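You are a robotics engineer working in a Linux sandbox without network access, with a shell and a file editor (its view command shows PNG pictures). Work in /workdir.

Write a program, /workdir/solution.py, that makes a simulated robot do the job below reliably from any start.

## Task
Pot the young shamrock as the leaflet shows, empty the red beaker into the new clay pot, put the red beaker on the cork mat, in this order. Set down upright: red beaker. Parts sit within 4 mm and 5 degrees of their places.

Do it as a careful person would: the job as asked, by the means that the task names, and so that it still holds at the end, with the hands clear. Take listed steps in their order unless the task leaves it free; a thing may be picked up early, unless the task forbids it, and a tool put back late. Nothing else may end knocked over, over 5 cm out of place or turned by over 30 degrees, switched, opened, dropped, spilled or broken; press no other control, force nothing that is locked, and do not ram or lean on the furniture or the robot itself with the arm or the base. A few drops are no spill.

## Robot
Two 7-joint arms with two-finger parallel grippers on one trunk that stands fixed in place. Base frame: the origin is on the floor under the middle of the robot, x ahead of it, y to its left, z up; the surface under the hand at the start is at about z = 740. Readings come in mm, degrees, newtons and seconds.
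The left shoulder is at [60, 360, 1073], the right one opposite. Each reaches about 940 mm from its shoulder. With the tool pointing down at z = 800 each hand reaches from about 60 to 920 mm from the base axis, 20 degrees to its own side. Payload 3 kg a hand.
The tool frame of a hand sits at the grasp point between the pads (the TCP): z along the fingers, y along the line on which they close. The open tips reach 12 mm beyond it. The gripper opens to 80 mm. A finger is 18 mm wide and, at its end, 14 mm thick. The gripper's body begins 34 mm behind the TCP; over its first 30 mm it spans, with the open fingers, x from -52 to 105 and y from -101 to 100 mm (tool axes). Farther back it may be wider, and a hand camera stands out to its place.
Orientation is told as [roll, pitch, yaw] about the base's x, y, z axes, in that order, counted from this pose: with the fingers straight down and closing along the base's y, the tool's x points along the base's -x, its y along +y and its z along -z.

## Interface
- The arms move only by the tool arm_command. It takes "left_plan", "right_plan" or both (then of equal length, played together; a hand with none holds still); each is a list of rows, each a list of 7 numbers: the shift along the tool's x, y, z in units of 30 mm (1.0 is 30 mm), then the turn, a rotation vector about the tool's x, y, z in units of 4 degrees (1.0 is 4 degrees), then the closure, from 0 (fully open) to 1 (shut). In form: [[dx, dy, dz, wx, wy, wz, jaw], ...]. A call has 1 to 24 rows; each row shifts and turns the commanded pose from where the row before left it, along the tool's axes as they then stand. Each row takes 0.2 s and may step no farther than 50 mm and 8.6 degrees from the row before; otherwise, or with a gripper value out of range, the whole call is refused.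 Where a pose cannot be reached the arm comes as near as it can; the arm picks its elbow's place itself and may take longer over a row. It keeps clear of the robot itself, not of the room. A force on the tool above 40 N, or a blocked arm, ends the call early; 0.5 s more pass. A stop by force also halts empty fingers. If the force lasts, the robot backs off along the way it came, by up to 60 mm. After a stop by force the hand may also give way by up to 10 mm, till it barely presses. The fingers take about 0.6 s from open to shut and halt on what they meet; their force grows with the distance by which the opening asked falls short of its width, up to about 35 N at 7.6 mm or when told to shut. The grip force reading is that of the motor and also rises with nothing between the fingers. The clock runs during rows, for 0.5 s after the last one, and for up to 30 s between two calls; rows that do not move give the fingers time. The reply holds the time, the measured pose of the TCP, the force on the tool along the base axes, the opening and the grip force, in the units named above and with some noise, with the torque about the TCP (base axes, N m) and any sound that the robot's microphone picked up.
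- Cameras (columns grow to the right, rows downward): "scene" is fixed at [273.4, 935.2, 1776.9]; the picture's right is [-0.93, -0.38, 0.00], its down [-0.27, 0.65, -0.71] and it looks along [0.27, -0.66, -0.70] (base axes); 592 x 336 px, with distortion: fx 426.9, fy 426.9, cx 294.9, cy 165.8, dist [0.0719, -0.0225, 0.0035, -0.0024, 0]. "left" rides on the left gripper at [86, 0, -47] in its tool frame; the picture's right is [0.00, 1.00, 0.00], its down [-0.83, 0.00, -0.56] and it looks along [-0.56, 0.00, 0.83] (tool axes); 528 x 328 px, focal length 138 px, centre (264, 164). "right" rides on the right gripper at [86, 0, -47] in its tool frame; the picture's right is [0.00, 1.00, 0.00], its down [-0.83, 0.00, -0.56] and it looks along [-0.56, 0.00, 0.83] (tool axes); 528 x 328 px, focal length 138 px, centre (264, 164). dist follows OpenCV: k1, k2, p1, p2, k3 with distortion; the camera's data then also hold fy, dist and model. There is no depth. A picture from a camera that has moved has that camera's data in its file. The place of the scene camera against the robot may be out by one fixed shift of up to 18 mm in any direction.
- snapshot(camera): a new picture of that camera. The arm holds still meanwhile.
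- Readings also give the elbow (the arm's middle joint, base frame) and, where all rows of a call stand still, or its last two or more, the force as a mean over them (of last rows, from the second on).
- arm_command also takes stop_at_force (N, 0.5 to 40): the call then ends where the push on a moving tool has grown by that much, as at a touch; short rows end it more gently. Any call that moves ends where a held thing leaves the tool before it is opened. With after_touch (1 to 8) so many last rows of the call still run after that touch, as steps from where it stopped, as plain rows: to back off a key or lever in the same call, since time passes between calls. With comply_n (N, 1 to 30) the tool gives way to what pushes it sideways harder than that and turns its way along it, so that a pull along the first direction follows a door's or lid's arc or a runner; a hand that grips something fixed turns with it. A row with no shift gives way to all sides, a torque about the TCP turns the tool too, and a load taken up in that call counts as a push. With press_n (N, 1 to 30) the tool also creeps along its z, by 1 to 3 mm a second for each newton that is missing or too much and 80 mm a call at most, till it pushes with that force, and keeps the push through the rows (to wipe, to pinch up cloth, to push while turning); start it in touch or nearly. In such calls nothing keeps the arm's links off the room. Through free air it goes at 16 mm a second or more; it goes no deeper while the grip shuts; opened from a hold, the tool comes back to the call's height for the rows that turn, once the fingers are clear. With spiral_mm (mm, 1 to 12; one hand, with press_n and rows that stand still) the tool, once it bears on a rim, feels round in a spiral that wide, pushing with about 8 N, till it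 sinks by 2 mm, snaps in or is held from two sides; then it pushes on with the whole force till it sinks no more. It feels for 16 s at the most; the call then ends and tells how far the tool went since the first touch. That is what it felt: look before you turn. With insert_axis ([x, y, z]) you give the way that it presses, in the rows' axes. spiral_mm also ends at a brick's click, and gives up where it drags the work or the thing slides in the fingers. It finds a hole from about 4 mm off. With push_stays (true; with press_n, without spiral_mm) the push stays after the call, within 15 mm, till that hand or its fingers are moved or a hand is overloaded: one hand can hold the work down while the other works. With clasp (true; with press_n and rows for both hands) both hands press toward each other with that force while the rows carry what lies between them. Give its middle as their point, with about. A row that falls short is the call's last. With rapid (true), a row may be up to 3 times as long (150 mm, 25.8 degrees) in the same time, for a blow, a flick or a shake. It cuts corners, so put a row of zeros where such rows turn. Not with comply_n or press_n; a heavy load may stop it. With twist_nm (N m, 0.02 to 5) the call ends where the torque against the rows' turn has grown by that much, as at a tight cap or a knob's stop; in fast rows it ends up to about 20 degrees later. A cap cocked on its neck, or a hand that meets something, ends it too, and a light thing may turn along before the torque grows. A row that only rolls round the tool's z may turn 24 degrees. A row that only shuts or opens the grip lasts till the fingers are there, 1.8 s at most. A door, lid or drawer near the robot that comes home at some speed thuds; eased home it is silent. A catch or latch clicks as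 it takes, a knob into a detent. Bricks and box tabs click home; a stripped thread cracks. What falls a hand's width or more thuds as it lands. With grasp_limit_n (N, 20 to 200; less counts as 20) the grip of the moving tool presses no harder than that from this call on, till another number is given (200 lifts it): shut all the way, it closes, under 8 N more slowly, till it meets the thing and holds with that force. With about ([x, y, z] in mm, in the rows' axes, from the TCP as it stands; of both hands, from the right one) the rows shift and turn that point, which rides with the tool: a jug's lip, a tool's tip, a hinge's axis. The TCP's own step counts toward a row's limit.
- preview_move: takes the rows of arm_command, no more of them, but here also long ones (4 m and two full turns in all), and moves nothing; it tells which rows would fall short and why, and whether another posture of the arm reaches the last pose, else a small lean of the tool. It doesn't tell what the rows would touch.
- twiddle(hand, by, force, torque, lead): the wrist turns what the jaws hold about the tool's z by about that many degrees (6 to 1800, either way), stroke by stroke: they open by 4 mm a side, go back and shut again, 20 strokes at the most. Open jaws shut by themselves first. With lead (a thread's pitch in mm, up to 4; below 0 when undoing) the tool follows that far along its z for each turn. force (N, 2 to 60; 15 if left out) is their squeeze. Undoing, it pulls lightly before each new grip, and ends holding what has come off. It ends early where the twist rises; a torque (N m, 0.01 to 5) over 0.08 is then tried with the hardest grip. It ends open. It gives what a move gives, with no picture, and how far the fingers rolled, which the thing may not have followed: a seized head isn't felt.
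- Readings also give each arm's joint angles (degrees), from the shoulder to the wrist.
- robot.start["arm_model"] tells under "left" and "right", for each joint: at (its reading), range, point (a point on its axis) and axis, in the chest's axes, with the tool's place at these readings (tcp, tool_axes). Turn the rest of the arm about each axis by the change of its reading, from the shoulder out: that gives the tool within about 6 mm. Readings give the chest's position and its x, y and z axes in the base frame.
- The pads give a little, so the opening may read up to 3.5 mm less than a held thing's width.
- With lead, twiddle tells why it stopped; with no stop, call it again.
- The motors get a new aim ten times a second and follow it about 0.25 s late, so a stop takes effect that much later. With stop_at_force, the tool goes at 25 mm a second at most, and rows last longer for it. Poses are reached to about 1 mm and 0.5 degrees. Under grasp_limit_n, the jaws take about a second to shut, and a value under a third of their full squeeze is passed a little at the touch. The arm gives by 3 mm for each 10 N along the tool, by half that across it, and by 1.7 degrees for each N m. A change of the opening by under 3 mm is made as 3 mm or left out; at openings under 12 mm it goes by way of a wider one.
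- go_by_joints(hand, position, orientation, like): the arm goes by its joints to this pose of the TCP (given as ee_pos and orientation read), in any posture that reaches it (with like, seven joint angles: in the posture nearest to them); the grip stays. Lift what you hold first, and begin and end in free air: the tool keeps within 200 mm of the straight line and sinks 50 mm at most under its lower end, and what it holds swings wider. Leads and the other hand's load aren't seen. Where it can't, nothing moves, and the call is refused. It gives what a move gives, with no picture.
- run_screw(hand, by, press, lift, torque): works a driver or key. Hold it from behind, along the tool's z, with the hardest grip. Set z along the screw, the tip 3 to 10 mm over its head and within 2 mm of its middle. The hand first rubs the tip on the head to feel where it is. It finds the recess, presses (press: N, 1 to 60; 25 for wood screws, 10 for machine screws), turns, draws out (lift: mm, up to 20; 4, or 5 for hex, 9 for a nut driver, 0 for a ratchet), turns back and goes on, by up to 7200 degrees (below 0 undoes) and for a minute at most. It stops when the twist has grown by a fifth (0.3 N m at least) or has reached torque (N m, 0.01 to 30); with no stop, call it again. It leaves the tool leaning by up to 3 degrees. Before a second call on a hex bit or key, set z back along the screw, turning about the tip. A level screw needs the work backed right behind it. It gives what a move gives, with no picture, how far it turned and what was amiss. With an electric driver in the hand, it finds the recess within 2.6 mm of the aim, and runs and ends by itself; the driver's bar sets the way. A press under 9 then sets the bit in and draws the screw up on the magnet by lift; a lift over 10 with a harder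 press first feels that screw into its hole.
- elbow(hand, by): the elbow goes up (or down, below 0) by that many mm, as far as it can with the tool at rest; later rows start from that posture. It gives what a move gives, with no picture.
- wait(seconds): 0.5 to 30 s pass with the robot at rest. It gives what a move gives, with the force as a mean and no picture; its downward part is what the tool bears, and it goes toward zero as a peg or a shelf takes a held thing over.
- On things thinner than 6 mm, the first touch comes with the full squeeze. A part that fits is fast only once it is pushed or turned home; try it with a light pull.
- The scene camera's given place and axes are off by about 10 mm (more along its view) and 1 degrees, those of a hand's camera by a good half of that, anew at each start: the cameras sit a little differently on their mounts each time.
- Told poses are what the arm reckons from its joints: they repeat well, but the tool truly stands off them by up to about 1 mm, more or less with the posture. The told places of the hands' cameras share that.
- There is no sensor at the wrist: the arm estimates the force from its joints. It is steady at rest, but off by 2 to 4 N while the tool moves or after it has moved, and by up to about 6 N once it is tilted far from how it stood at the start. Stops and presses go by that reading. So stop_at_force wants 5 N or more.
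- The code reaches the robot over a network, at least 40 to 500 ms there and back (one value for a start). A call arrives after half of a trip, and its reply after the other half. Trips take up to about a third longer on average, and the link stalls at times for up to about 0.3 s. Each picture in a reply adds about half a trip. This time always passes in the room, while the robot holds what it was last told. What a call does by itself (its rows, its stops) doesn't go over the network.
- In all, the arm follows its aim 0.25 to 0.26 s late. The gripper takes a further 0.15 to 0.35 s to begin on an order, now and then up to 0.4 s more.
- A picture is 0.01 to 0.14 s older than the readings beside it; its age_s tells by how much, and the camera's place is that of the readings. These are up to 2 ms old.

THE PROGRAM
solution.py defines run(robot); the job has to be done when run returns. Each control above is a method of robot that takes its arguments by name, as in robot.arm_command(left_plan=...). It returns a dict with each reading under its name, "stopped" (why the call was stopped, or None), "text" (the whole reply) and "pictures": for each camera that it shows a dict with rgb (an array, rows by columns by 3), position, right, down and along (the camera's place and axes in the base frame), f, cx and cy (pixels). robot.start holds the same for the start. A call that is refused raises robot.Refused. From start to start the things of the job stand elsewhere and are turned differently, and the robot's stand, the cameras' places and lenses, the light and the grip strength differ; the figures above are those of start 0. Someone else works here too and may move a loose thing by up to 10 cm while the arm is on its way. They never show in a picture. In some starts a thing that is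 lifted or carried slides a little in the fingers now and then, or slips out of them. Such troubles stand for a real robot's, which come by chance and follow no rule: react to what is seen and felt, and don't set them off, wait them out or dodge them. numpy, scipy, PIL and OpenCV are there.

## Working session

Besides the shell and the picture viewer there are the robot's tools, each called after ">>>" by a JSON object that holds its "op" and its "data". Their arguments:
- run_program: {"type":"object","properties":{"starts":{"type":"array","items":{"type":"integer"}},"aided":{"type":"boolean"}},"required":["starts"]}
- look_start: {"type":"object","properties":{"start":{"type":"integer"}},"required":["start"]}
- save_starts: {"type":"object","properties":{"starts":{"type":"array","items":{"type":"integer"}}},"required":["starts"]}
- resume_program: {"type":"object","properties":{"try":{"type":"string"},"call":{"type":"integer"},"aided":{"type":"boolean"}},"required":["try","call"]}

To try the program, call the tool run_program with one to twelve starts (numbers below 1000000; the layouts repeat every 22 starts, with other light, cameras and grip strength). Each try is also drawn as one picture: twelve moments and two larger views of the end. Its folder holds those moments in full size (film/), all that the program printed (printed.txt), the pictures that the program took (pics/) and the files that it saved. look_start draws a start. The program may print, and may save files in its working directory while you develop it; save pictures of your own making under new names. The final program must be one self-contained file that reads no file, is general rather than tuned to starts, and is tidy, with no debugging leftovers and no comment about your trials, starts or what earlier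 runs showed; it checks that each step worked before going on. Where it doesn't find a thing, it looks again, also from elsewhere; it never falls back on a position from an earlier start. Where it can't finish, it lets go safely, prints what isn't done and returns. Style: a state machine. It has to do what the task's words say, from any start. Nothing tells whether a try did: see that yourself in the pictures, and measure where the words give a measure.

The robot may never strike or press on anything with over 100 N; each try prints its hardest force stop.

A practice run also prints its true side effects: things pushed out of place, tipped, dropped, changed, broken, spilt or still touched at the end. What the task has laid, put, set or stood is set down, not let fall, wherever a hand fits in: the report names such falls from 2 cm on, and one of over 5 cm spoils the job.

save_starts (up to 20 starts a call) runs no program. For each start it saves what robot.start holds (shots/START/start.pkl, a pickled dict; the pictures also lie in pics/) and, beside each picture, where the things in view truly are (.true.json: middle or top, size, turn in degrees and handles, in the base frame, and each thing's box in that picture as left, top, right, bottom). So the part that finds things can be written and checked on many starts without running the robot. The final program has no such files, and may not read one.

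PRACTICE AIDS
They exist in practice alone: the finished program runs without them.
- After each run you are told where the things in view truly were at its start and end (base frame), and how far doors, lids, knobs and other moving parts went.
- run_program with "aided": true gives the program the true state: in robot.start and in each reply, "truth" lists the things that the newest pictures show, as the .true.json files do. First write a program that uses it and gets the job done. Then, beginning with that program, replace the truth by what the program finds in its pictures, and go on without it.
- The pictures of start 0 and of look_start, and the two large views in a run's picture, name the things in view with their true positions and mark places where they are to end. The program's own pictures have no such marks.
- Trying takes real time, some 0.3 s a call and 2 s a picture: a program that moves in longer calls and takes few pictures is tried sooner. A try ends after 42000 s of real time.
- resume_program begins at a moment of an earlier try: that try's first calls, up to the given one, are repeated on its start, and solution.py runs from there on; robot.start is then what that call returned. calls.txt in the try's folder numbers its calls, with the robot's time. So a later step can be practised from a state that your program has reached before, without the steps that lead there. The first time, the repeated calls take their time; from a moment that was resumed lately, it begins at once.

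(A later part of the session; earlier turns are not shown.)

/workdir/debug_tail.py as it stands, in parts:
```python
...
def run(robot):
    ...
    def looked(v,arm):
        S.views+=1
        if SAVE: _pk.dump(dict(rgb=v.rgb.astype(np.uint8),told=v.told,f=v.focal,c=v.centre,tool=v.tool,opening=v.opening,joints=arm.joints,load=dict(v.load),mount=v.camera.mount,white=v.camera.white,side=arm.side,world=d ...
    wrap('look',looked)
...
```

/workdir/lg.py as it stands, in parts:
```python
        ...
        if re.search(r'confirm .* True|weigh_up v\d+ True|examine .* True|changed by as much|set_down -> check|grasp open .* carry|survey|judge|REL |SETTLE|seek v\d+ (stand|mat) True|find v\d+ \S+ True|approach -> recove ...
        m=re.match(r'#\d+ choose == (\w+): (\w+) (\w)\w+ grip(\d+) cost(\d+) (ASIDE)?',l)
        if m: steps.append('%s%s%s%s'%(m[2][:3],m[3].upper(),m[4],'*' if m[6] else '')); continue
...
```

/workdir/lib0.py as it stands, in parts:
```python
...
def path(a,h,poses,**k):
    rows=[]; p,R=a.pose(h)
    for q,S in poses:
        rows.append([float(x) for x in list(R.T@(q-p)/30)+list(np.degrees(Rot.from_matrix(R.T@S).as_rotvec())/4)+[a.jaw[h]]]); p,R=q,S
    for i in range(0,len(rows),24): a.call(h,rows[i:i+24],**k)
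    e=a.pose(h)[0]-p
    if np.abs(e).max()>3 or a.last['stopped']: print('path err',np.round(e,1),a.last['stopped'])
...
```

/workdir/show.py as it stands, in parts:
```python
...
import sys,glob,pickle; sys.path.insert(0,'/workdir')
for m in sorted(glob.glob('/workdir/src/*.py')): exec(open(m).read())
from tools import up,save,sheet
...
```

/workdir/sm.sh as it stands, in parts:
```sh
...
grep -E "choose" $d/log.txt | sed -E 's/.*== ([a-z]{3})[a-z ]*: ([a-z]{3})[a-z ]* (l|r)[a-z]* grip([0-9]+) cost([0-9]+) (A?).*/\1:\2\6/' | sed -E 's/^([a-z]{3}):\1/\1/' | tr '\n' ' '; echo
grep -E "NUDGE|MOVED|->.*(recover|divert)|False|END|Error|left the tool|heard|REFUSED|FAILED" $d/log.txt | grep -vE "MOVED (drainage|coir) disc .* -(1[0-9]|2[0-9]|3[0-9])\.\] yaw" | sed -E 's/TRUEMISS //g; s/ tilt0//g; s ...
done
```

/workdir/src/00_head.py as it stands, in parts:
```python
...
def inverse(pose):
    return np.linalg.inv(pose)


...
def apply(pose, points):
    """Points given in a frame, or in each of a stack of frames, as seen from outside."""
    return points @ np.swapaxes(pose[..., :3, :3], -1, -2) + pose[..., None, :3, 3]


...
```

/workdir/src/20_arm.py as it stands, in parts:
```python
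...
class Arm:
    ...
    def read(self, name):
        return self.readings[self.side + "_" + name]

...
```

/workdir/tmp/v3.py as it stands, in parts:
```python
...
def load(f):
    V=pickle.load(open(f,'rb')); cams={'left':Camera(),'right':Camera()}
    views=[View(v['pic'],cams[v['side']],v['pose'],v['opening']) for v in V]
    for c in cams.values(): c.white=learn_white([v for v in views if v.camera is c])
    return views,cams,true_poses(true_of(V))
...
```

View /workdir/tmp/a.png

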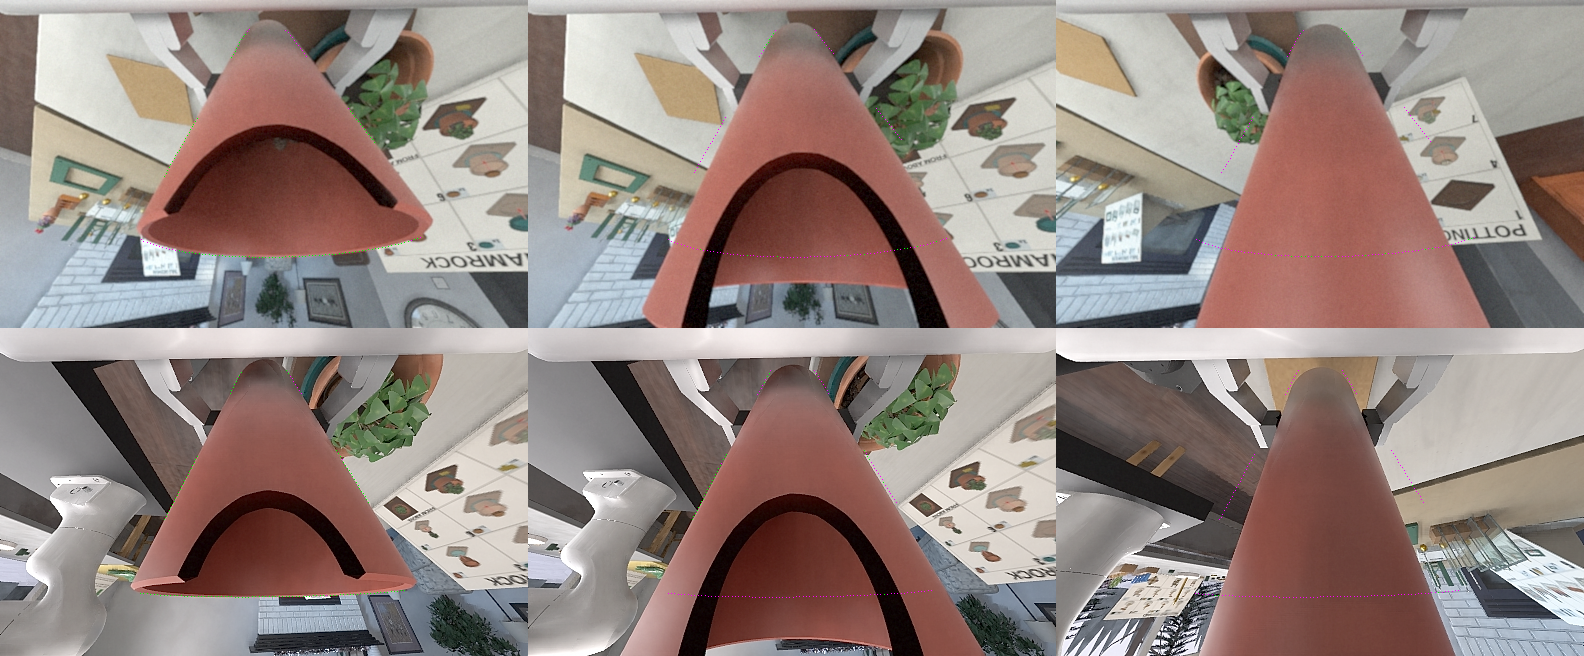

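```bash
cd /workdir && cat > /tmp/sl.py <<'EOF'
import re,glob,sys,pickle,numpy as np,os
sys.path.insert(0,'/workdir')
for m in sorted(glob.glob('/workdir/src/*.py')): exec(open(m).read())
tot=0
for d in sorted(glob.glob('/workdir/runs/*/')):
    r=d.split('/')[-2]
    if int(r[:3])<68 or not os.path.exists(d+'log.txt'): continue
    L=open(d+'log.txt').read()
    if 'survey' not in L or 'TRUEMISS' not in L: continue
    tot+=1; out=[]; prev=None
    for l in L.split('\n'):
        if 'choose ==' in l: prev=None
        if 'left the tool' in l: out.append('OUT(%s)'%l.split()[0])
        m=re.match(r' *([\d.]+) #\d+ weigh_up v(\d+) True',l)
        if m and os.path.exists(d+'v%03d.pkl'%int(m.group(2))):
            v=pickle.load(open(d+'v%03d.pkl'%int(m.group(2)),'rb')); k=list(v['load'])[0]
            p=apply(inverse(v['tool']),np.array([v['truth'][k]['centre']],float))[0]; t=float(m.group(1))
            if prev and np.linalg.norm(p-prev[0])>3: out.append('%s%s@%.0f/%.0fs'%(k[:4],np.round(p-prev[0]).astype(int).tolist(),t,t-prev[1]))
            prev=(p,t)
    if out: print(r,' '.join(out).replace(', ',','))
print(tot)
EOF
python3 /tmp/sl.py
```

```text
068_start14 beak[3,0,-1]@302/9s
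068_start17 pot[-1,-1,6]@118/4s beak[-5,0,0]@361/5s beak[6,0,2]@404/43s
068_start18 sauc[-1,2,6]@85/6s
081_start0 sauc[1,2,3]@79/4s coir[-3,2,5]@213/9s
081_start2 pot[-1,8,-8]@109/5s
085_start10 beak[2,2,2]@581/48s
085_start6 sauc[-1,5,7]@107/4s OUT(247.1)
087_start10 OUT(113.2) OUT(498.6)
095_start236 beak[6,0,1]@609/52s
095_start241 OUT(87.9) OUT(198.7) beak[-4,0,2]@570/6s
106_start0 labe[0,0,3]@384/22s
106_start2 sauc[0,3,5]@81/4s pot[1,7,-6]@112/5s drai[1,0,5]@150/7s OUT(258.4)
106_start6 OUT(65.9) sauc[0,-3,7]@105/3s labe[1,-1,3]@228/1s
109_start313 OUT(406.2) beak[8,0,1]@651/43s beak[10,0,2]@724/68s
109_start317 beak[12,-1,0]@543/70s beak[8,0,5]@552/10s
109_start319 OUT(136.6) OUT(158.4)
51
```

```bash
cd /workdir; wc -l src/*.py; cat build.sh
```

```text
  106 src/00_head.py
  137 src/10_shapes.py
  183 src/20_arm.py
  369 src/30_eyes.py
  398 src/40_planner.py
  489 src/50_job.py
 1682 total
#!/bin/bash
# build.sh [debug [extra tail]]
cd /workdir; cat src/*.py > solution.py
[ -n "$1" ] && cat debug_tail.py >> solution.py
[ -n "$2" ] && cat "$2" >> solution.py
python3 -m py_compile solution.py && wc -l solution.py
```

```bash
cd /workdir; cat src/00_head.py src/10_shapes.py
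```

```text
"""Pot the young shamrock as the leaflet shows, pour the soil in, and put the beaker on the cork mat.

The leaflet's order is: saucer into the stand, pot, drainage disc, coir disc, shamrock, and the label into its slot.

The job is a state machine (class Job). It rests on a model of the things on the table (World), on pictures of the
hand cameras that keep this model up to date (View), on functions that plan grips and paths in it, and on the two
arms (Arm). Lengths are in mm and angles in degrees, joint angles in radians. A pose is a 4 x 4 matrix in the base
frame; the pose of a thing is that of the middle of its foot.
"""
from collections import Counter, namedtuple
from itertools import product

import cv2
import numpy as np
from scipy.ndimage import map_coordinates, maximum_filter1d
from scipy.spatial.transform import Rotation

# ---------------------------------------------------------------------------------------------------- geometry

TABLE = 740.0
UP = np.array([0.0, 0.0, 1.0])
POINTING_DOWN = np.diag([-1.0, 1.0, -1.0])


def heading(azimuth):
    """The level unit vector at this azimuth."""
    return np.array([np.cos(np.radians(azimuth)), np.sin(np.radians(azimuth)), 0.0])


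def bearing(vector):
    """The azimuth of a vector."""
    return np.degrees(np.arctan2(vector[1], vector[0]))


def wrapped(angle):
    return (angle + 180.0) % 360.0 - 180.0


def frame(position=(0.0, 0.0, 0.0), axes=np.eye(3)):
    pose = np.eye(4)
    pose[:3, :3], pose[:3, 3] = axes, position
    return pose


def turning(vector):
    """The rotation matrix of a rotation vector."""
    return Rotation.from_rotvec(np.radians(vector)).as_matrix()


def upright(x=0.0, y=0.0, z=0.0, yaw=0.0):
    return frame((x, y, z), turning(UP * yaw))


def shifted(pose, offset):
    return frame(offset) @ pose


def backed(pose, distance):
    """A tool pose, drawn back along the fingers."""
    return pose @ frame((0.0, 0.0, -distance))


def inverse(pose):
    return np.linalg.inv(pose)


def place_of(pose):
    return pose[..., :3, 3]


def yaw_of(pose):
    return bearing(pose[:3, 0])


def apply(pose, points):
    """Points given in a frame, or in each of a stack of frames, as seen from outside."""
    return points @ np.swapaxes(pose[..., :3, :3], -1, -2) + pose[..., None, :3, 3]


def turn_between(first, second):
    """The rotation vector that leads from one pose to another, in the axes of the first."""
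    return np.degrees(Rotation.from_matrix(first[:3, :3].T @ second[:3, :3]).as_rotvec())


def apart(first, second):
    """The distance and the angle between two poses."""
    return np.linalg.norm(place_of(first) - place_of(second)), np.linalg.norm(turn_between(first, second))


def blend(first, second, share):
    return frame(place_of(first) + share * (place_of(second) - place_of(first)),
                 first[:3, :3] @ turning(share * turn_between(first, second)))


def leaning(azimuth, lean, camera_up=False):
    """Tool axes with the fingers leaning from straight down toward an azimuth; the jaws close level."""
    ahead, angle = heading(azimuth), np.radians(lean)
    along = np.sin(angle) * ahead - np.cos(angle) * UP
    camera = (np.cos(angle) * ahead + np.sin(angle) * UP) * (1 if camera_up else -1)
    return np.column_stack([camera, np.cross(along, camera), along])


def unit(vectors):
    return vectors / np.maximum(np.linalg.norm(vectors, axis=-1, keepdims=True), 1e-9)


# ------------------------------------------------------------------------------------------------------ things

def ring(radius, z, count=64):
    angles = np.linspace(0, 2 * np.pi, count, endpoint=False)
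    return np.column_stack([radius * np.cos(angles), radius * np.sin(angles), np.full(count, float(z))])


def corners(box):
    """The corners of a box that is given by its spans along x, y and z."""
    return np.array(list(product(*box)), float)


def lattice(box, spacing):
    """Points all over the faces of a box."""
    points = np.array(list(product(*(np.linspace(a, b, int(np.ceil(abs(b - a) / spacing)) + 1) for a, b in box))))
    return points[np.isclose(points[:, :, None], np.array(box)).any(axis=(1, 2))]


class Turned:
    """A round solid, given by its half section (radius, z); each hull lists the circles of a convex part of it."""
    SCALE, SIZE, FLOOR = 2, 400, 200

    def __init__(self, section, *hulls):
        section = np.array(section, float)
        solid = np.zeros((self.SIZE * self.SCALE,) * 2, np.uint8)
        cv2.fillPoly(solid, [np.rint((section + (0, self.FLOOR)) * self.SCALE).astype(np.int32)], 1)
        outside, inside = (cv2.distanceTransform(m, cv2.DIST_L2, cv2.DIST_MASK_PRECISE) for m in (1 - solid, solid))
        self.field = (outside - inside) / self.SCALE
        self.hulls = [np.vstack([ring(*circle) for circle in hull]) for hull in hulls or [section]]
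        self.skin = np.vstack([ring(r, z, int(r / 2) + 1) for r, z in section])
        self.radius, self.height = section.max(axis=0)

    def distance(self, points):
        cells = np.stack([points[..., 2] + self.FLOOR, np.hypot(points[..., 0], points[..., 1])]) * self.SCALE
        rows, columns = np.clip(np.rint(cells).astype(int), 0, len(self.field) - 1)
        return self.field[rows, columns]


class Boxes:
    """A solid made of boxes, which may all lean by one angle about x."""

    def __init__(self, *boxes, lean=0.0):
        self.boxes, self.axes = np.array(boxes, float), turning((lean, 0.0, 0.0))
        self.hulls = [lattice(box, 14) @ self.axes.T for box in boxes]
        self.skin = np.vstack(self.hulls)
        self.radius, self.height = np.hypot(*self.skin.T[:2]).max(), self.skin[:, 2].max()

    def distance(self, points):
        beyond = np.abs((points @ self.axes)[..., None, :] - self.boxes.mean(axis=2)) - np.ptp(self.boxes, axis=2) / 2
        return (np.linalg.norm(np.maximum(beyond, 0), axis=-1) + np.minimum(beyond.max(axis=-1), 0)).min(axis=-1)


class Stand(Boxes):
    """A box with a round recess."""

    def distance(self, points):
        recess = np.maximum(np.linalg.norm((points - RECESS)[..., :2], axis=-1) - 67.5, 6 - points[..., 2])
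        return np.maximum(super().distance(points), -recess)


SHAPES = {
    "stand": Stand(((-87.7, 87.7), (-103.7, 103.7), (0, 20.2))),
    "saucer": Turned([(0, 0), (64.2, 0), (71.55, 26.2), (65.8, 26.2), (54.7, 4.5), (0, 4.5)]),
    "pot": Turned([(0, 0), (47, 0), (56, 34), (66, 68.6), (69, 68.6), (70.7, 85.4), (64.5, 85.4), (42.2, 7), (0, 7)],
                  [(47, 0), (66, 68.6)], [(69, 68.6), (70.7, 85.4)]),
    "drainage disc": Turned([(0, 0), (27.7, 0), (27.7, 11), (0, 11)]),
    "coir disc": Turned([(0, 0), (27.7, 0), (27.7, 12), (0, 12)]),
    "shamrock": Turned([(0, 0), (22, 0), (27.5, 46), (48, 62), (48, 80), (42, 90), (29, 110), (16, 121), (0, 128)],
                       [(22.4, 0), (24.1, 5), (26.3, 18), (27.2, 32), (27.2, 40), (24.7, 46)]),
    "label": Boxes(((-27.7, 27.7), (-2, 2), (14, 43.4)), ((-7, 7), (-2, 2), (0, 14))),
    "block": Boxes(((-34, 34), (-25, 25), (0, 21))),
    "beaker": Turned([(0, 0), (25.8, 0), (26.7, 35), (27.6, 70), (28.5, 105), (29.4, 139.7), (27, 139.7), (23, 4),
                      (0, 4)]),
    "mat": Boxes(((-54.8, 54.8), (-54.8, 54.8), (0, 5))),
    "leaflet": Boxes(((-210, 210), (0, 4), (0, 297)), lean=-27.0),
}

# The places of the parts in the stand's frame, and how far the label's foot is above that of its block.
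SLOT = np.array([0.0, -87.5, 21.0])
RECESS = np.array([0.0, 16.0, 0.0])
SEATS = {name: frame(RECESS + UP * height) for name, height in
         {"saucer": 6.0, "pot": 11.5, "drainage disc": 19.0, "coir disc": 31.0, "shamrock": 44.0}.items()}
SEATS["label"] = frame(SLOT - UP * 14)
LABEL_RISE = 7.0

# The gripper in its tool frame: housing, connector, camera and the camera's stalk.
PALM = [((-20, 20), (-100, 100), (-60, -34)), ((-28, 28), (-102, 102), (-155, -60)),
        ((-52, -28), (-16, 16), (-80, -44)), ((72, 114), (-16, 16), (-82, -50)), ((28, 72), (-5, 5), (-98, -72))]
PALM_POINTS = np.vstack([lattice(box, 11 if box[2][1] > -55 else 22) for box in PALM])
LENS, GAZE = np.array([86.0, 0.0, -47.0]), np.array([-0.5633, 0.0, 0.8262])


def fingers(opening):
    """The boxes of both fingers in the tool frame."""
    sections = ((9, 14, (0, 12)), (10, 17, (-8, 0)), (10.5, 22, (-17, -8)), (10.5, 25, (-34, -17)))
    return [((-width, width), sorted((side * opening / 2, side * (opening / 2 + thickness))), span)
            for side in (1, -1) for width, thickness, span in sections]


def gripper_points(opening):
    return np.vstack([PALM_POINTS] + [lattice(box, 9) for box in fingers(opening)])


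class World(dict):
    """The poses of the things, by name."""

    def without(self, *names):
        return World({name: pose for name, pose in self.items() if name not in names})

    def moved(self, name, pose):
        return World({**self, name: pose})

    def distance(self, points, limit=60.0, table=True):
        """How far the points are from the nearest thing or the table, up to a limit."""
        flat = points.reshape(-1, 3)
        nearest = np.minimum(flat[:, 2] - TABLE, limit) if table else np.full(len(flat), limit)
        for name, pose in self.items():
            shape = SHAPES[name]
            offset, span = flat - place_of(pose), shape.radius + limit + shape.height * np.hypot(*pose[:2, 2])
            near = (offset[:, 0] ** 2 + offset[:, 1] ** 2 < span ** 2) & (offset[:, 2] < shape.height + span)
            nearest[near] = np.minimum(nearest[near], shape.distance(offset[near] @ pose[:3, :3]))
        return nearest.reshape(points.shape[:-1])

    def clearance(self, poses, points, limit=25.0, table=True):
        """For each pose, the gap that is left round the points that ride with it."""
        return np.concatenate([self.distance(apply(poses[k:k + 200], points), limit, table).min(axis=1)
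                               for k in range(0, len(poses), 200)])

    def settled(self, name, pose):
        """Where a thing comes to stand if it sinks straight down from a pose."""
        heights = np.append(np.arange(pose[2, 3] + 3, TABLE, -0.5), TABLE)
        sunk = np.array([upright(*place_of(pose)[:2], z, yaw_of(pose)) for z in heights])
        foot = SHAPES[name].skin[SHAPES[name].skin[:, 2] < 1] / 2
        blocked = self.without(name).clearance(sunk, foot, table=False) < 0
        return sunk[np.append(blocked[1:], True).argmax()]
```

```bash
cd /workdir; cat src/50_job.py | head -330
```

```text
# --------------------------------------------------------------------------------------------------------- job

STEPS = ("saucer", "pot", "drainage disc", "coir disc", "shamrock", "label", "soil", "soil", "beaker")

# What each part is aimed at while it is carried. The beaker hides its goals, so it goes by the last look at them.
BEARERS = {"saucer": ["stand"], "pot": ["stand", "saucer"], "drainage disc": ["stand", "pot"],
           "coir disc": ["stand", "pot"], "shamrock": ["stand", "pot"], "label": ["stand"], "soil": [], "beaker": []}

# How far a thing may sit from its place, how near those are brought that can be corrected, and in how many tries.
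TOLERANCE, NEARLY, PATIENCE = 4.0, 20.0, 6
AIMS = {"pot": 2.2, "drainage disc": 2.5, "coir disc": 2.5, "shamrock": 2.0, "label": 2.5}

# The soil is poured from the robot's side, and shoves what lies in the pot away from it.
SHOVE = np.array([0.9, 0.0, 0.0])

# Where the left camera surveys the table from, with the hand's azimuth and lean; the right one mirrors it.
SURVEY = (((570, 330, 1080), 0, -8), ((700, 400, 1050), -80, -15), ((600, 60, 1080), -15, -15),
          ((720, -10, 1040), 75, -10), ((550, 200, 1010), -25, 12))
PARKED = (430.0, 480.0, 1120.0)
LANDMARKS = ("saucer", "pot", "beaker", "stand", "mat")
TALL = ("saucer", "pot", "shamrock", "label", "beaker")

# The force that counts as a touch, and the darkness of soil.
TOUCH, SOIL = 7.0, 0.967


class Stuck(Exception):
    """The job cannot go on."""


class Job:
    """The state machine. Each state is a method that returns the next state."""

    def __init__(self, robot):
        self.robot, self.readings = robot, dict(robot.start)
        self.arms = [Arm(robot, side, self.readings) for side in ("left", "right")]
        self.cameras = {arm: Camera() for arm in self.arms}
        self.world, self.ground, self.doubted = World(), None, set()
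        self.todo, self.flaws = list(STEPS), []
        self.tries, self.alarms, self.stumbles, self.pours = Counter(), Counter(), 0, []
        self.arm = self.name = self.transfer = self.asides = self.held = self.delivery = None

    def run(self):
        state = self.survey
        try:
            while state:
                state = state()
        except (Stuck, self.robot.Refused) as reason:
            print("Stopped:", reason)
            self.give_up()
        for arm in self.arms:
            self.park(arm)
        for line in self.flaws + [step + ": not done" for step in dict.fromkeys(self.todo)]:
            print(line)

    # States

    def survey(self):
        """Look over the table with both hands, calibrate their cameras and find every thing."""
        views = self.sweep()
        for camera in self.cameras.values():
            camera.white = learn_white([view for view in views if view.camera is camera])
        for name in LANDMARKS:
            self.world[name] = search(name, views, self.world, margin=12)[0]
        fit(views, self.world, dict.fromkeys(LANDMARKS, RESTING), (8, 6, 4, 3, 2, 1.5), tuple(self.cameras.values()))
        missing = [name for name in [*SEARCHES, "drainage disc"] if name != "block" and not self.find(name, views)]
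        for name in missing:
            self.world.pop(name, None)
        for name in missing:
            if name != "leaflet" and not self.seek(name):
                raise Stuck("cannot find the " + name)
        turns = [self.world["stand"] @ upright(yaw=yaw) for yaw in (0, 180)]
        self.world["stand"] = max(turns, key=lambda pose: darkness(views, self.world, apply(pose, SLOT[None])))
        self.ground = cv2.convexHull(np.vstack([apply(pose, SHAPES[name].skin)[:, :2]
                                                for name, pose in self.world.items()]).astype(np.float32))
        if not self.examine("shamrock"):
            self.doubted.add("shamrock")
        return self.locate

    def locate(self):
        """Find again whatever is not where it was thought to be; what bears other things comes first."""
        for name in sorted(self.doubted, key=list(SHAPES).index):
            if not (name in DISCS and self.examine(name, "stand") or self.seek(name)):
                raise Stuck("cannot find the " + name)
        self.doubted.clear()
        return self.judge

    def judge(self):
        """A step is done when its thing has been seen in its place; one that is nearly there is tried again."""
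        step, miss = self.todo[0], self.miss()
        final = miss < NEARLY and self.tries[step] >= PATIENCE
        if miss < (TOLERANCE if final else AIMS.get(step, TOLERANCE)):
            self.todo.pop(0)
        elif final:
            self.flaws.append("%s: %.0f mm off its place" % (self.todo.pop(0), miss))
        return self.choose if self.todo else None

    def choose(self):
        """Plan the next transfer: the next step itself, or one that makes room for it."""
        step = self.todo[0]
        self.tries[step] += 1
        if self.tries[step] > 2 * PATIENCE:
            raise Stuck("too many tries at the " + step)
        name, goals = self.task()
        loose = [thing for thing in reversed(self.todo) if thing not in ("soil", "label")]
        awkward = step == "saucer" and self.tries[step] < PATIENCE and not self.workable()
        self.transfer = (awkward and plan_stand(self.arms, self.world, self.ground)
                         or plan_step(self.arms, name, goals, self.world, self.ground, loose))
        if not self.transfer:
            if self.miss() > NEARLY:
                raise Stuck("no way to handle the " + step)
            self.tries[step] = PATIENCE
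            return self.judge
        self.arm, self.name = self.transfer.arm, self.transfer.name
        self.asides = None if self.transfer.goals is goals else self.transfer.goals
        self.world[self.name] = self.transfer.start
        return self.approach

    def approach(self):
        """Bring the open jaws round the thing by stages, looking at each whether it is still there."""
        arm, name, grip = self.arm, self.name, self.transfer.grip
        before, opening = backed(grip, STANDOFF), HANDLING[name].gap
        rise = max(0.0, SHAPES[name].height + 12 - apply(before, gripper_points(opening))[:, 2].min())
        stages = densified([shifted(before, UP * rise), before, grip][int(rise < 5):], step=30)
        if not self.travel(arm, self.world[name] @ stages[0], self.transfer.joints, opening):
            return self.recover
        for stage in [*stages[1:], grip]:
            view = self.look(arm)
            self.watch(view)
            if (self.doubted or not self.confirm(name, view, faint=stage is grip)
                    or not arm.follow([self.world[name] @ stage], step=10, stop_at_force=TOUCH)):
                return self.recover
        return self.grasp

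    def grasp(self):
        """Close the jaws and lift; their opening and the camera tell whether the thing is held."""
        arm, handling = self.arm, HANDLING[self.name]
        arm.set_jaws(0, grasp_limit_n=handling.squeeze)
        if not handling.widths[0] < arm.opening < handling.widths[1]:
            return self.recover
        self.held, self.stumbles = inverse(arm.pose) @ self.world[self.name], 0
        if arm.follow([shifted(arm.pose, UP * 24)], step=8) and self.weigh_up(self.look(arm)):
            return self.carry
        return self.recover

    def carry(self):
        """Take the thing to just above its goal, and correct that by sight until both agree."""
        arm, name = self.arm, self.name
        bearers = BEARERS[self.todo[0]] if self.asides is None else ["block"] * (name == "label")
        for looks in range(6):
            start = arm.pose @ self.held
            goals = self.task()[1] if self.asides is None else self.asides
            self.delivery = plan_delivery(arm, name, start, goals, self.world)
            if not self.delivery:
                return self.divert
            if not arm.follow(self.delivery.path @ inverse(self.held), step=25, turn=5):
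                return self.recover
            end = self.delivery.path[-1]
            distance, angle = apart(start, shifted(end, UP * (start - end)[2, 3]))
            if looks == 5 or looks and distance < 2.5 and angle < 2:
                return self.set_down if goals.shape[1] == 1 else self.pour if name == "beaker" else self.nudge
            view = self.look(arm)
            if not self.weigh_up(view):
                return self.recover
            if not all(self.confirm(bearer, view) for bearer in bearers):
                if not self.seek(bearers[0]):
                    self.doubted.add(bearers[0])
                    return self.divert
                if "block" in bearers or name == "saucer" and not self.workable():
                    return self.divert

    def divert(self):
        """Head for a free spot: the thing has served its turn, or its goal cannot be reached with this grip."""
        self.stumbles += 1
        if self.stumbles > 6:
            raise Stuck("nowhere to put the " + self.name)
        self.asides = self.free_places()
        return self.carry

    def nudge(self):
        """Lower the label's stem behind a disc, push, and draw back the same way."""
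        arm = self.arm
        above, behind, home = np.array([self.delivery.path[-1], *self.delivery.goal]) @ inverse(self.held)
        if arm.follow([behind], step=5, stop_at_force=TOUCH):
            arm.follow([home], step=1)
            arm.follow([behind], step=2)
        self.doubted.add(self.todo[0])
        return self.divert if arm.follow([above], step=10) else self.recover

    def pour(self):
        """Tip the beaker slowly, shaking it, with its lip between the leaves and the rim, and right it again."""
        arm, tools, first = self.arm, self.delivery.goal @ inverse(self.held), len(LEAD_IN)
        halfway = self.todo[1] == "soil"
        if (arm.follow(tools[:first], step=15, turn=4) and arm.follow([tools[first]], step=5, turn=1.5)
                and arm.follow(tools[first + 1:HALF + 1 if halfway else None], linger=3.6, shake=4.5)):
            self.robot.wait(seconds=1.0)
            self.todo.pop(0)
            self.pours.append(self.delivery.goal)
        reached = np.argmin([apart(arm.pose, tool)[1] for tool in tools])
        # The way back needs only one pass along the rim. An empty beaker takes it higher up, clear of the heap.
        swept = STAGES[reached::-1, 3] < 1
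        back = tools[reached::-1][~swept | np.logical_and.accumulate(swept)]
        rise = 0 if self.todo[0] == "soil" else 40
        if arm.follow(shifted(back, UP * rise), step=10, turn=3.5) and self.weigh_up(self.look(arm)):
            return self.carry
        return self.recover

    def set_down(self):
        """Lower the thing until it rests, let go and draw back."""
        arm, name, handling = self.arm, self.name, HANDLING[self.name]
        goal = self.delivery.goal[0]
        tool = goal @ inverse(self.held)
        overshoot = 0.0 if handling.drop and self.asides is None or name == "shamrock" else 1.5
        arm.follow([shifted(tool, UP * -overshoot)], step=5, stop_at_force=TOUCH)
        if name == "label" and (arm.pose - tool)[2, 3] > 3:
            arm.command([[0.0] * 6 + [arm.closure]], press_n=8, spiral_mm=4,
                        insert_axis=(-arm.pose[2, :3]).tolist())
        if not self.holding():
            return self.recover
        if (arm.pose - tool)[2, 3] > 4 and self.stumbles < 6:
            self.stumbles += 1
            arm.follow([shifted(arm.pose, UP * 20)], step=10)
            return self.carry
        level = (self.seat() if self.asides is None else self.asides[0, 0])[2, 3]
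        self.world[name] = upright(*place_of(goal)[:2], level, yaw_of(goal))
        self.release()
        return self.check

    def check(self):
        """Measure where the thing has come to rest. The floor of the beaker shows red if the soil is out."""
        bearers = [] if self.asides is not None else ["mat" if self.name == "beaker" else "stand"]
        views = self.examine(self.name, *bearers)
        if not views:
            self.doubted.add(self.name)
        elif self.todo == ["beaker"] and darkness(views, self.world, apply(self.world["beaker"], ring(12, 6))) > SOIL:
            if len(self.pours) < 3:
                self.todo.insert(0, "soil")
            else:
                self.flaws.append("soil: some seems to be left in the beaker")
        return self.locate

    def recover(self):
        """A move was cut short. With the thing still in hand, find another way; else draw back and look again."""
        if self.holding():
            self.stumbles += 1
            if self.stumbles < 6:
                return self.carry if self.stumbles < 3 else self.divert
        self.let_go()
        self.doubted.add(self.name)
        return self.locate

    # What the states share: goals

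    def seat(self):
        """The place of the thing of the present step; a part of the stack also keeps near to the one below it."""
        step = self.todo[0]
        if step not in SEATS:
            return shifted(self.world["mat"], UP * SHAPES["mat"].height)
        seat = shifted(self.world["stand"] @ SEATS[step], -SHOVE * (step in (*DISCS, "shamrock")))
        below = seat if step in ("saucer", "label") else self.world[STEPS[STEPS.index(step) - 1]]
        return shifted(seat, place_of(below - seat) * (1, 1, 0) / 3)

    def stack(self):
        """The stand and the parts that it bears, from the bottom up."""
        return ["stand"] + [part for part, seat in SEATS.items()
                            if part in self.world and apart(self.world[part], self.world["stand"] @ seat)[0] < NEARLY]

    def workable(self):
        return workable(self.arms, self.world, self.world["stand"])

    def miss(self):
        """How far the thing of the present step is from its place."""
        step = self.todo[0]
        return np.inf if step == "soil" else np.linalg.norm(place_of(self.world[step] - self.seat()))

    def task(self):
        """The thing to take in hand for the present step, and its goals."""
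        step = self.todo[0]
        if step == "soil":
            return "beaker", pourings(self.world, *self.pours[-1:])
        if step in DISCS and self.miss() < NEARLY:
            return "label", nudgings(step, self.world[step], self.seat())
        return step, seatings(step, self.seat())

    def free_places(self):
        """The goals of putting the held thing aside; the label stands only in its block."""
        if self.name == "label":
            return placings("label", shifted(self.world["block"], UP * LABEL_RISE))
        world = self.world.moved(self.name, self.arm.pose @ self.held)
        return np.concatenate([spins(frame(spot))[:, None]
                               for spot in spread_spots([self.arm], self.name, world, self.ground, False)])

    # Looking

    def look(self, arm):
        picture = self.robot.snapshot(camera=arm.side)["pictures"][arm.side]
        load = World({self.name: arm.pose @ self.held} if self.held is not None and arm is self.arm else {})
        return View(picture, self.cameras[arm], arm.pose, arm.opening, load)

    def sweep(self):
        """Pictures of the whole table."""
        views = []
        for arm in self.arms:
            for eye, azimuth, lean in SURVEY:
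                axes = leaning(azimuth * arm.outward, lean)
                tool = frame(np.multiply(eye, (1, arm.outward, 1)) - axes @ LENS, axes)
                self.travel(arm, tool, arm.chain.solve(tool[None])[0][0])
                views.append(self.look(arm))
        return views

    def look_from(self, eye, target):
        """A picture from a given place, as a list that is empty if no hand gets there."""
        for arm in sorted(self.arms, key=lambda arm: (arm is not self.arm, -arm.outward * target[1])):
            choice = plan_view(arm, eye, target, self.world)
            if choice and self.travel(arm, *choice):
                return [self.look(arm)]
        return []

    def find(self, name, views, region=TABLE_REGION, base=TABLE):
        """Search the views for a thing that stands at some height. True if it is found."""
        if name == "drainage disc":
            result = fit_holes(views, region, base)
            found = result.support > 0.65
        else:
            pose, score = search(name, views, self.world, LEAFLET_REGION if name == "leaflet" else region, base)
            pose = shifted(pose, UP * LABEL_RISE * (name == "label" and base == TABLE))
            result = fit(views, self.world.moved(name, pose), {name: RESTING})[name]
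            found = score > 0.3 and (result.support > SURE or name in ("shamrock", "leaflet"))
        if found:
            self.note(name, result.pose)
```

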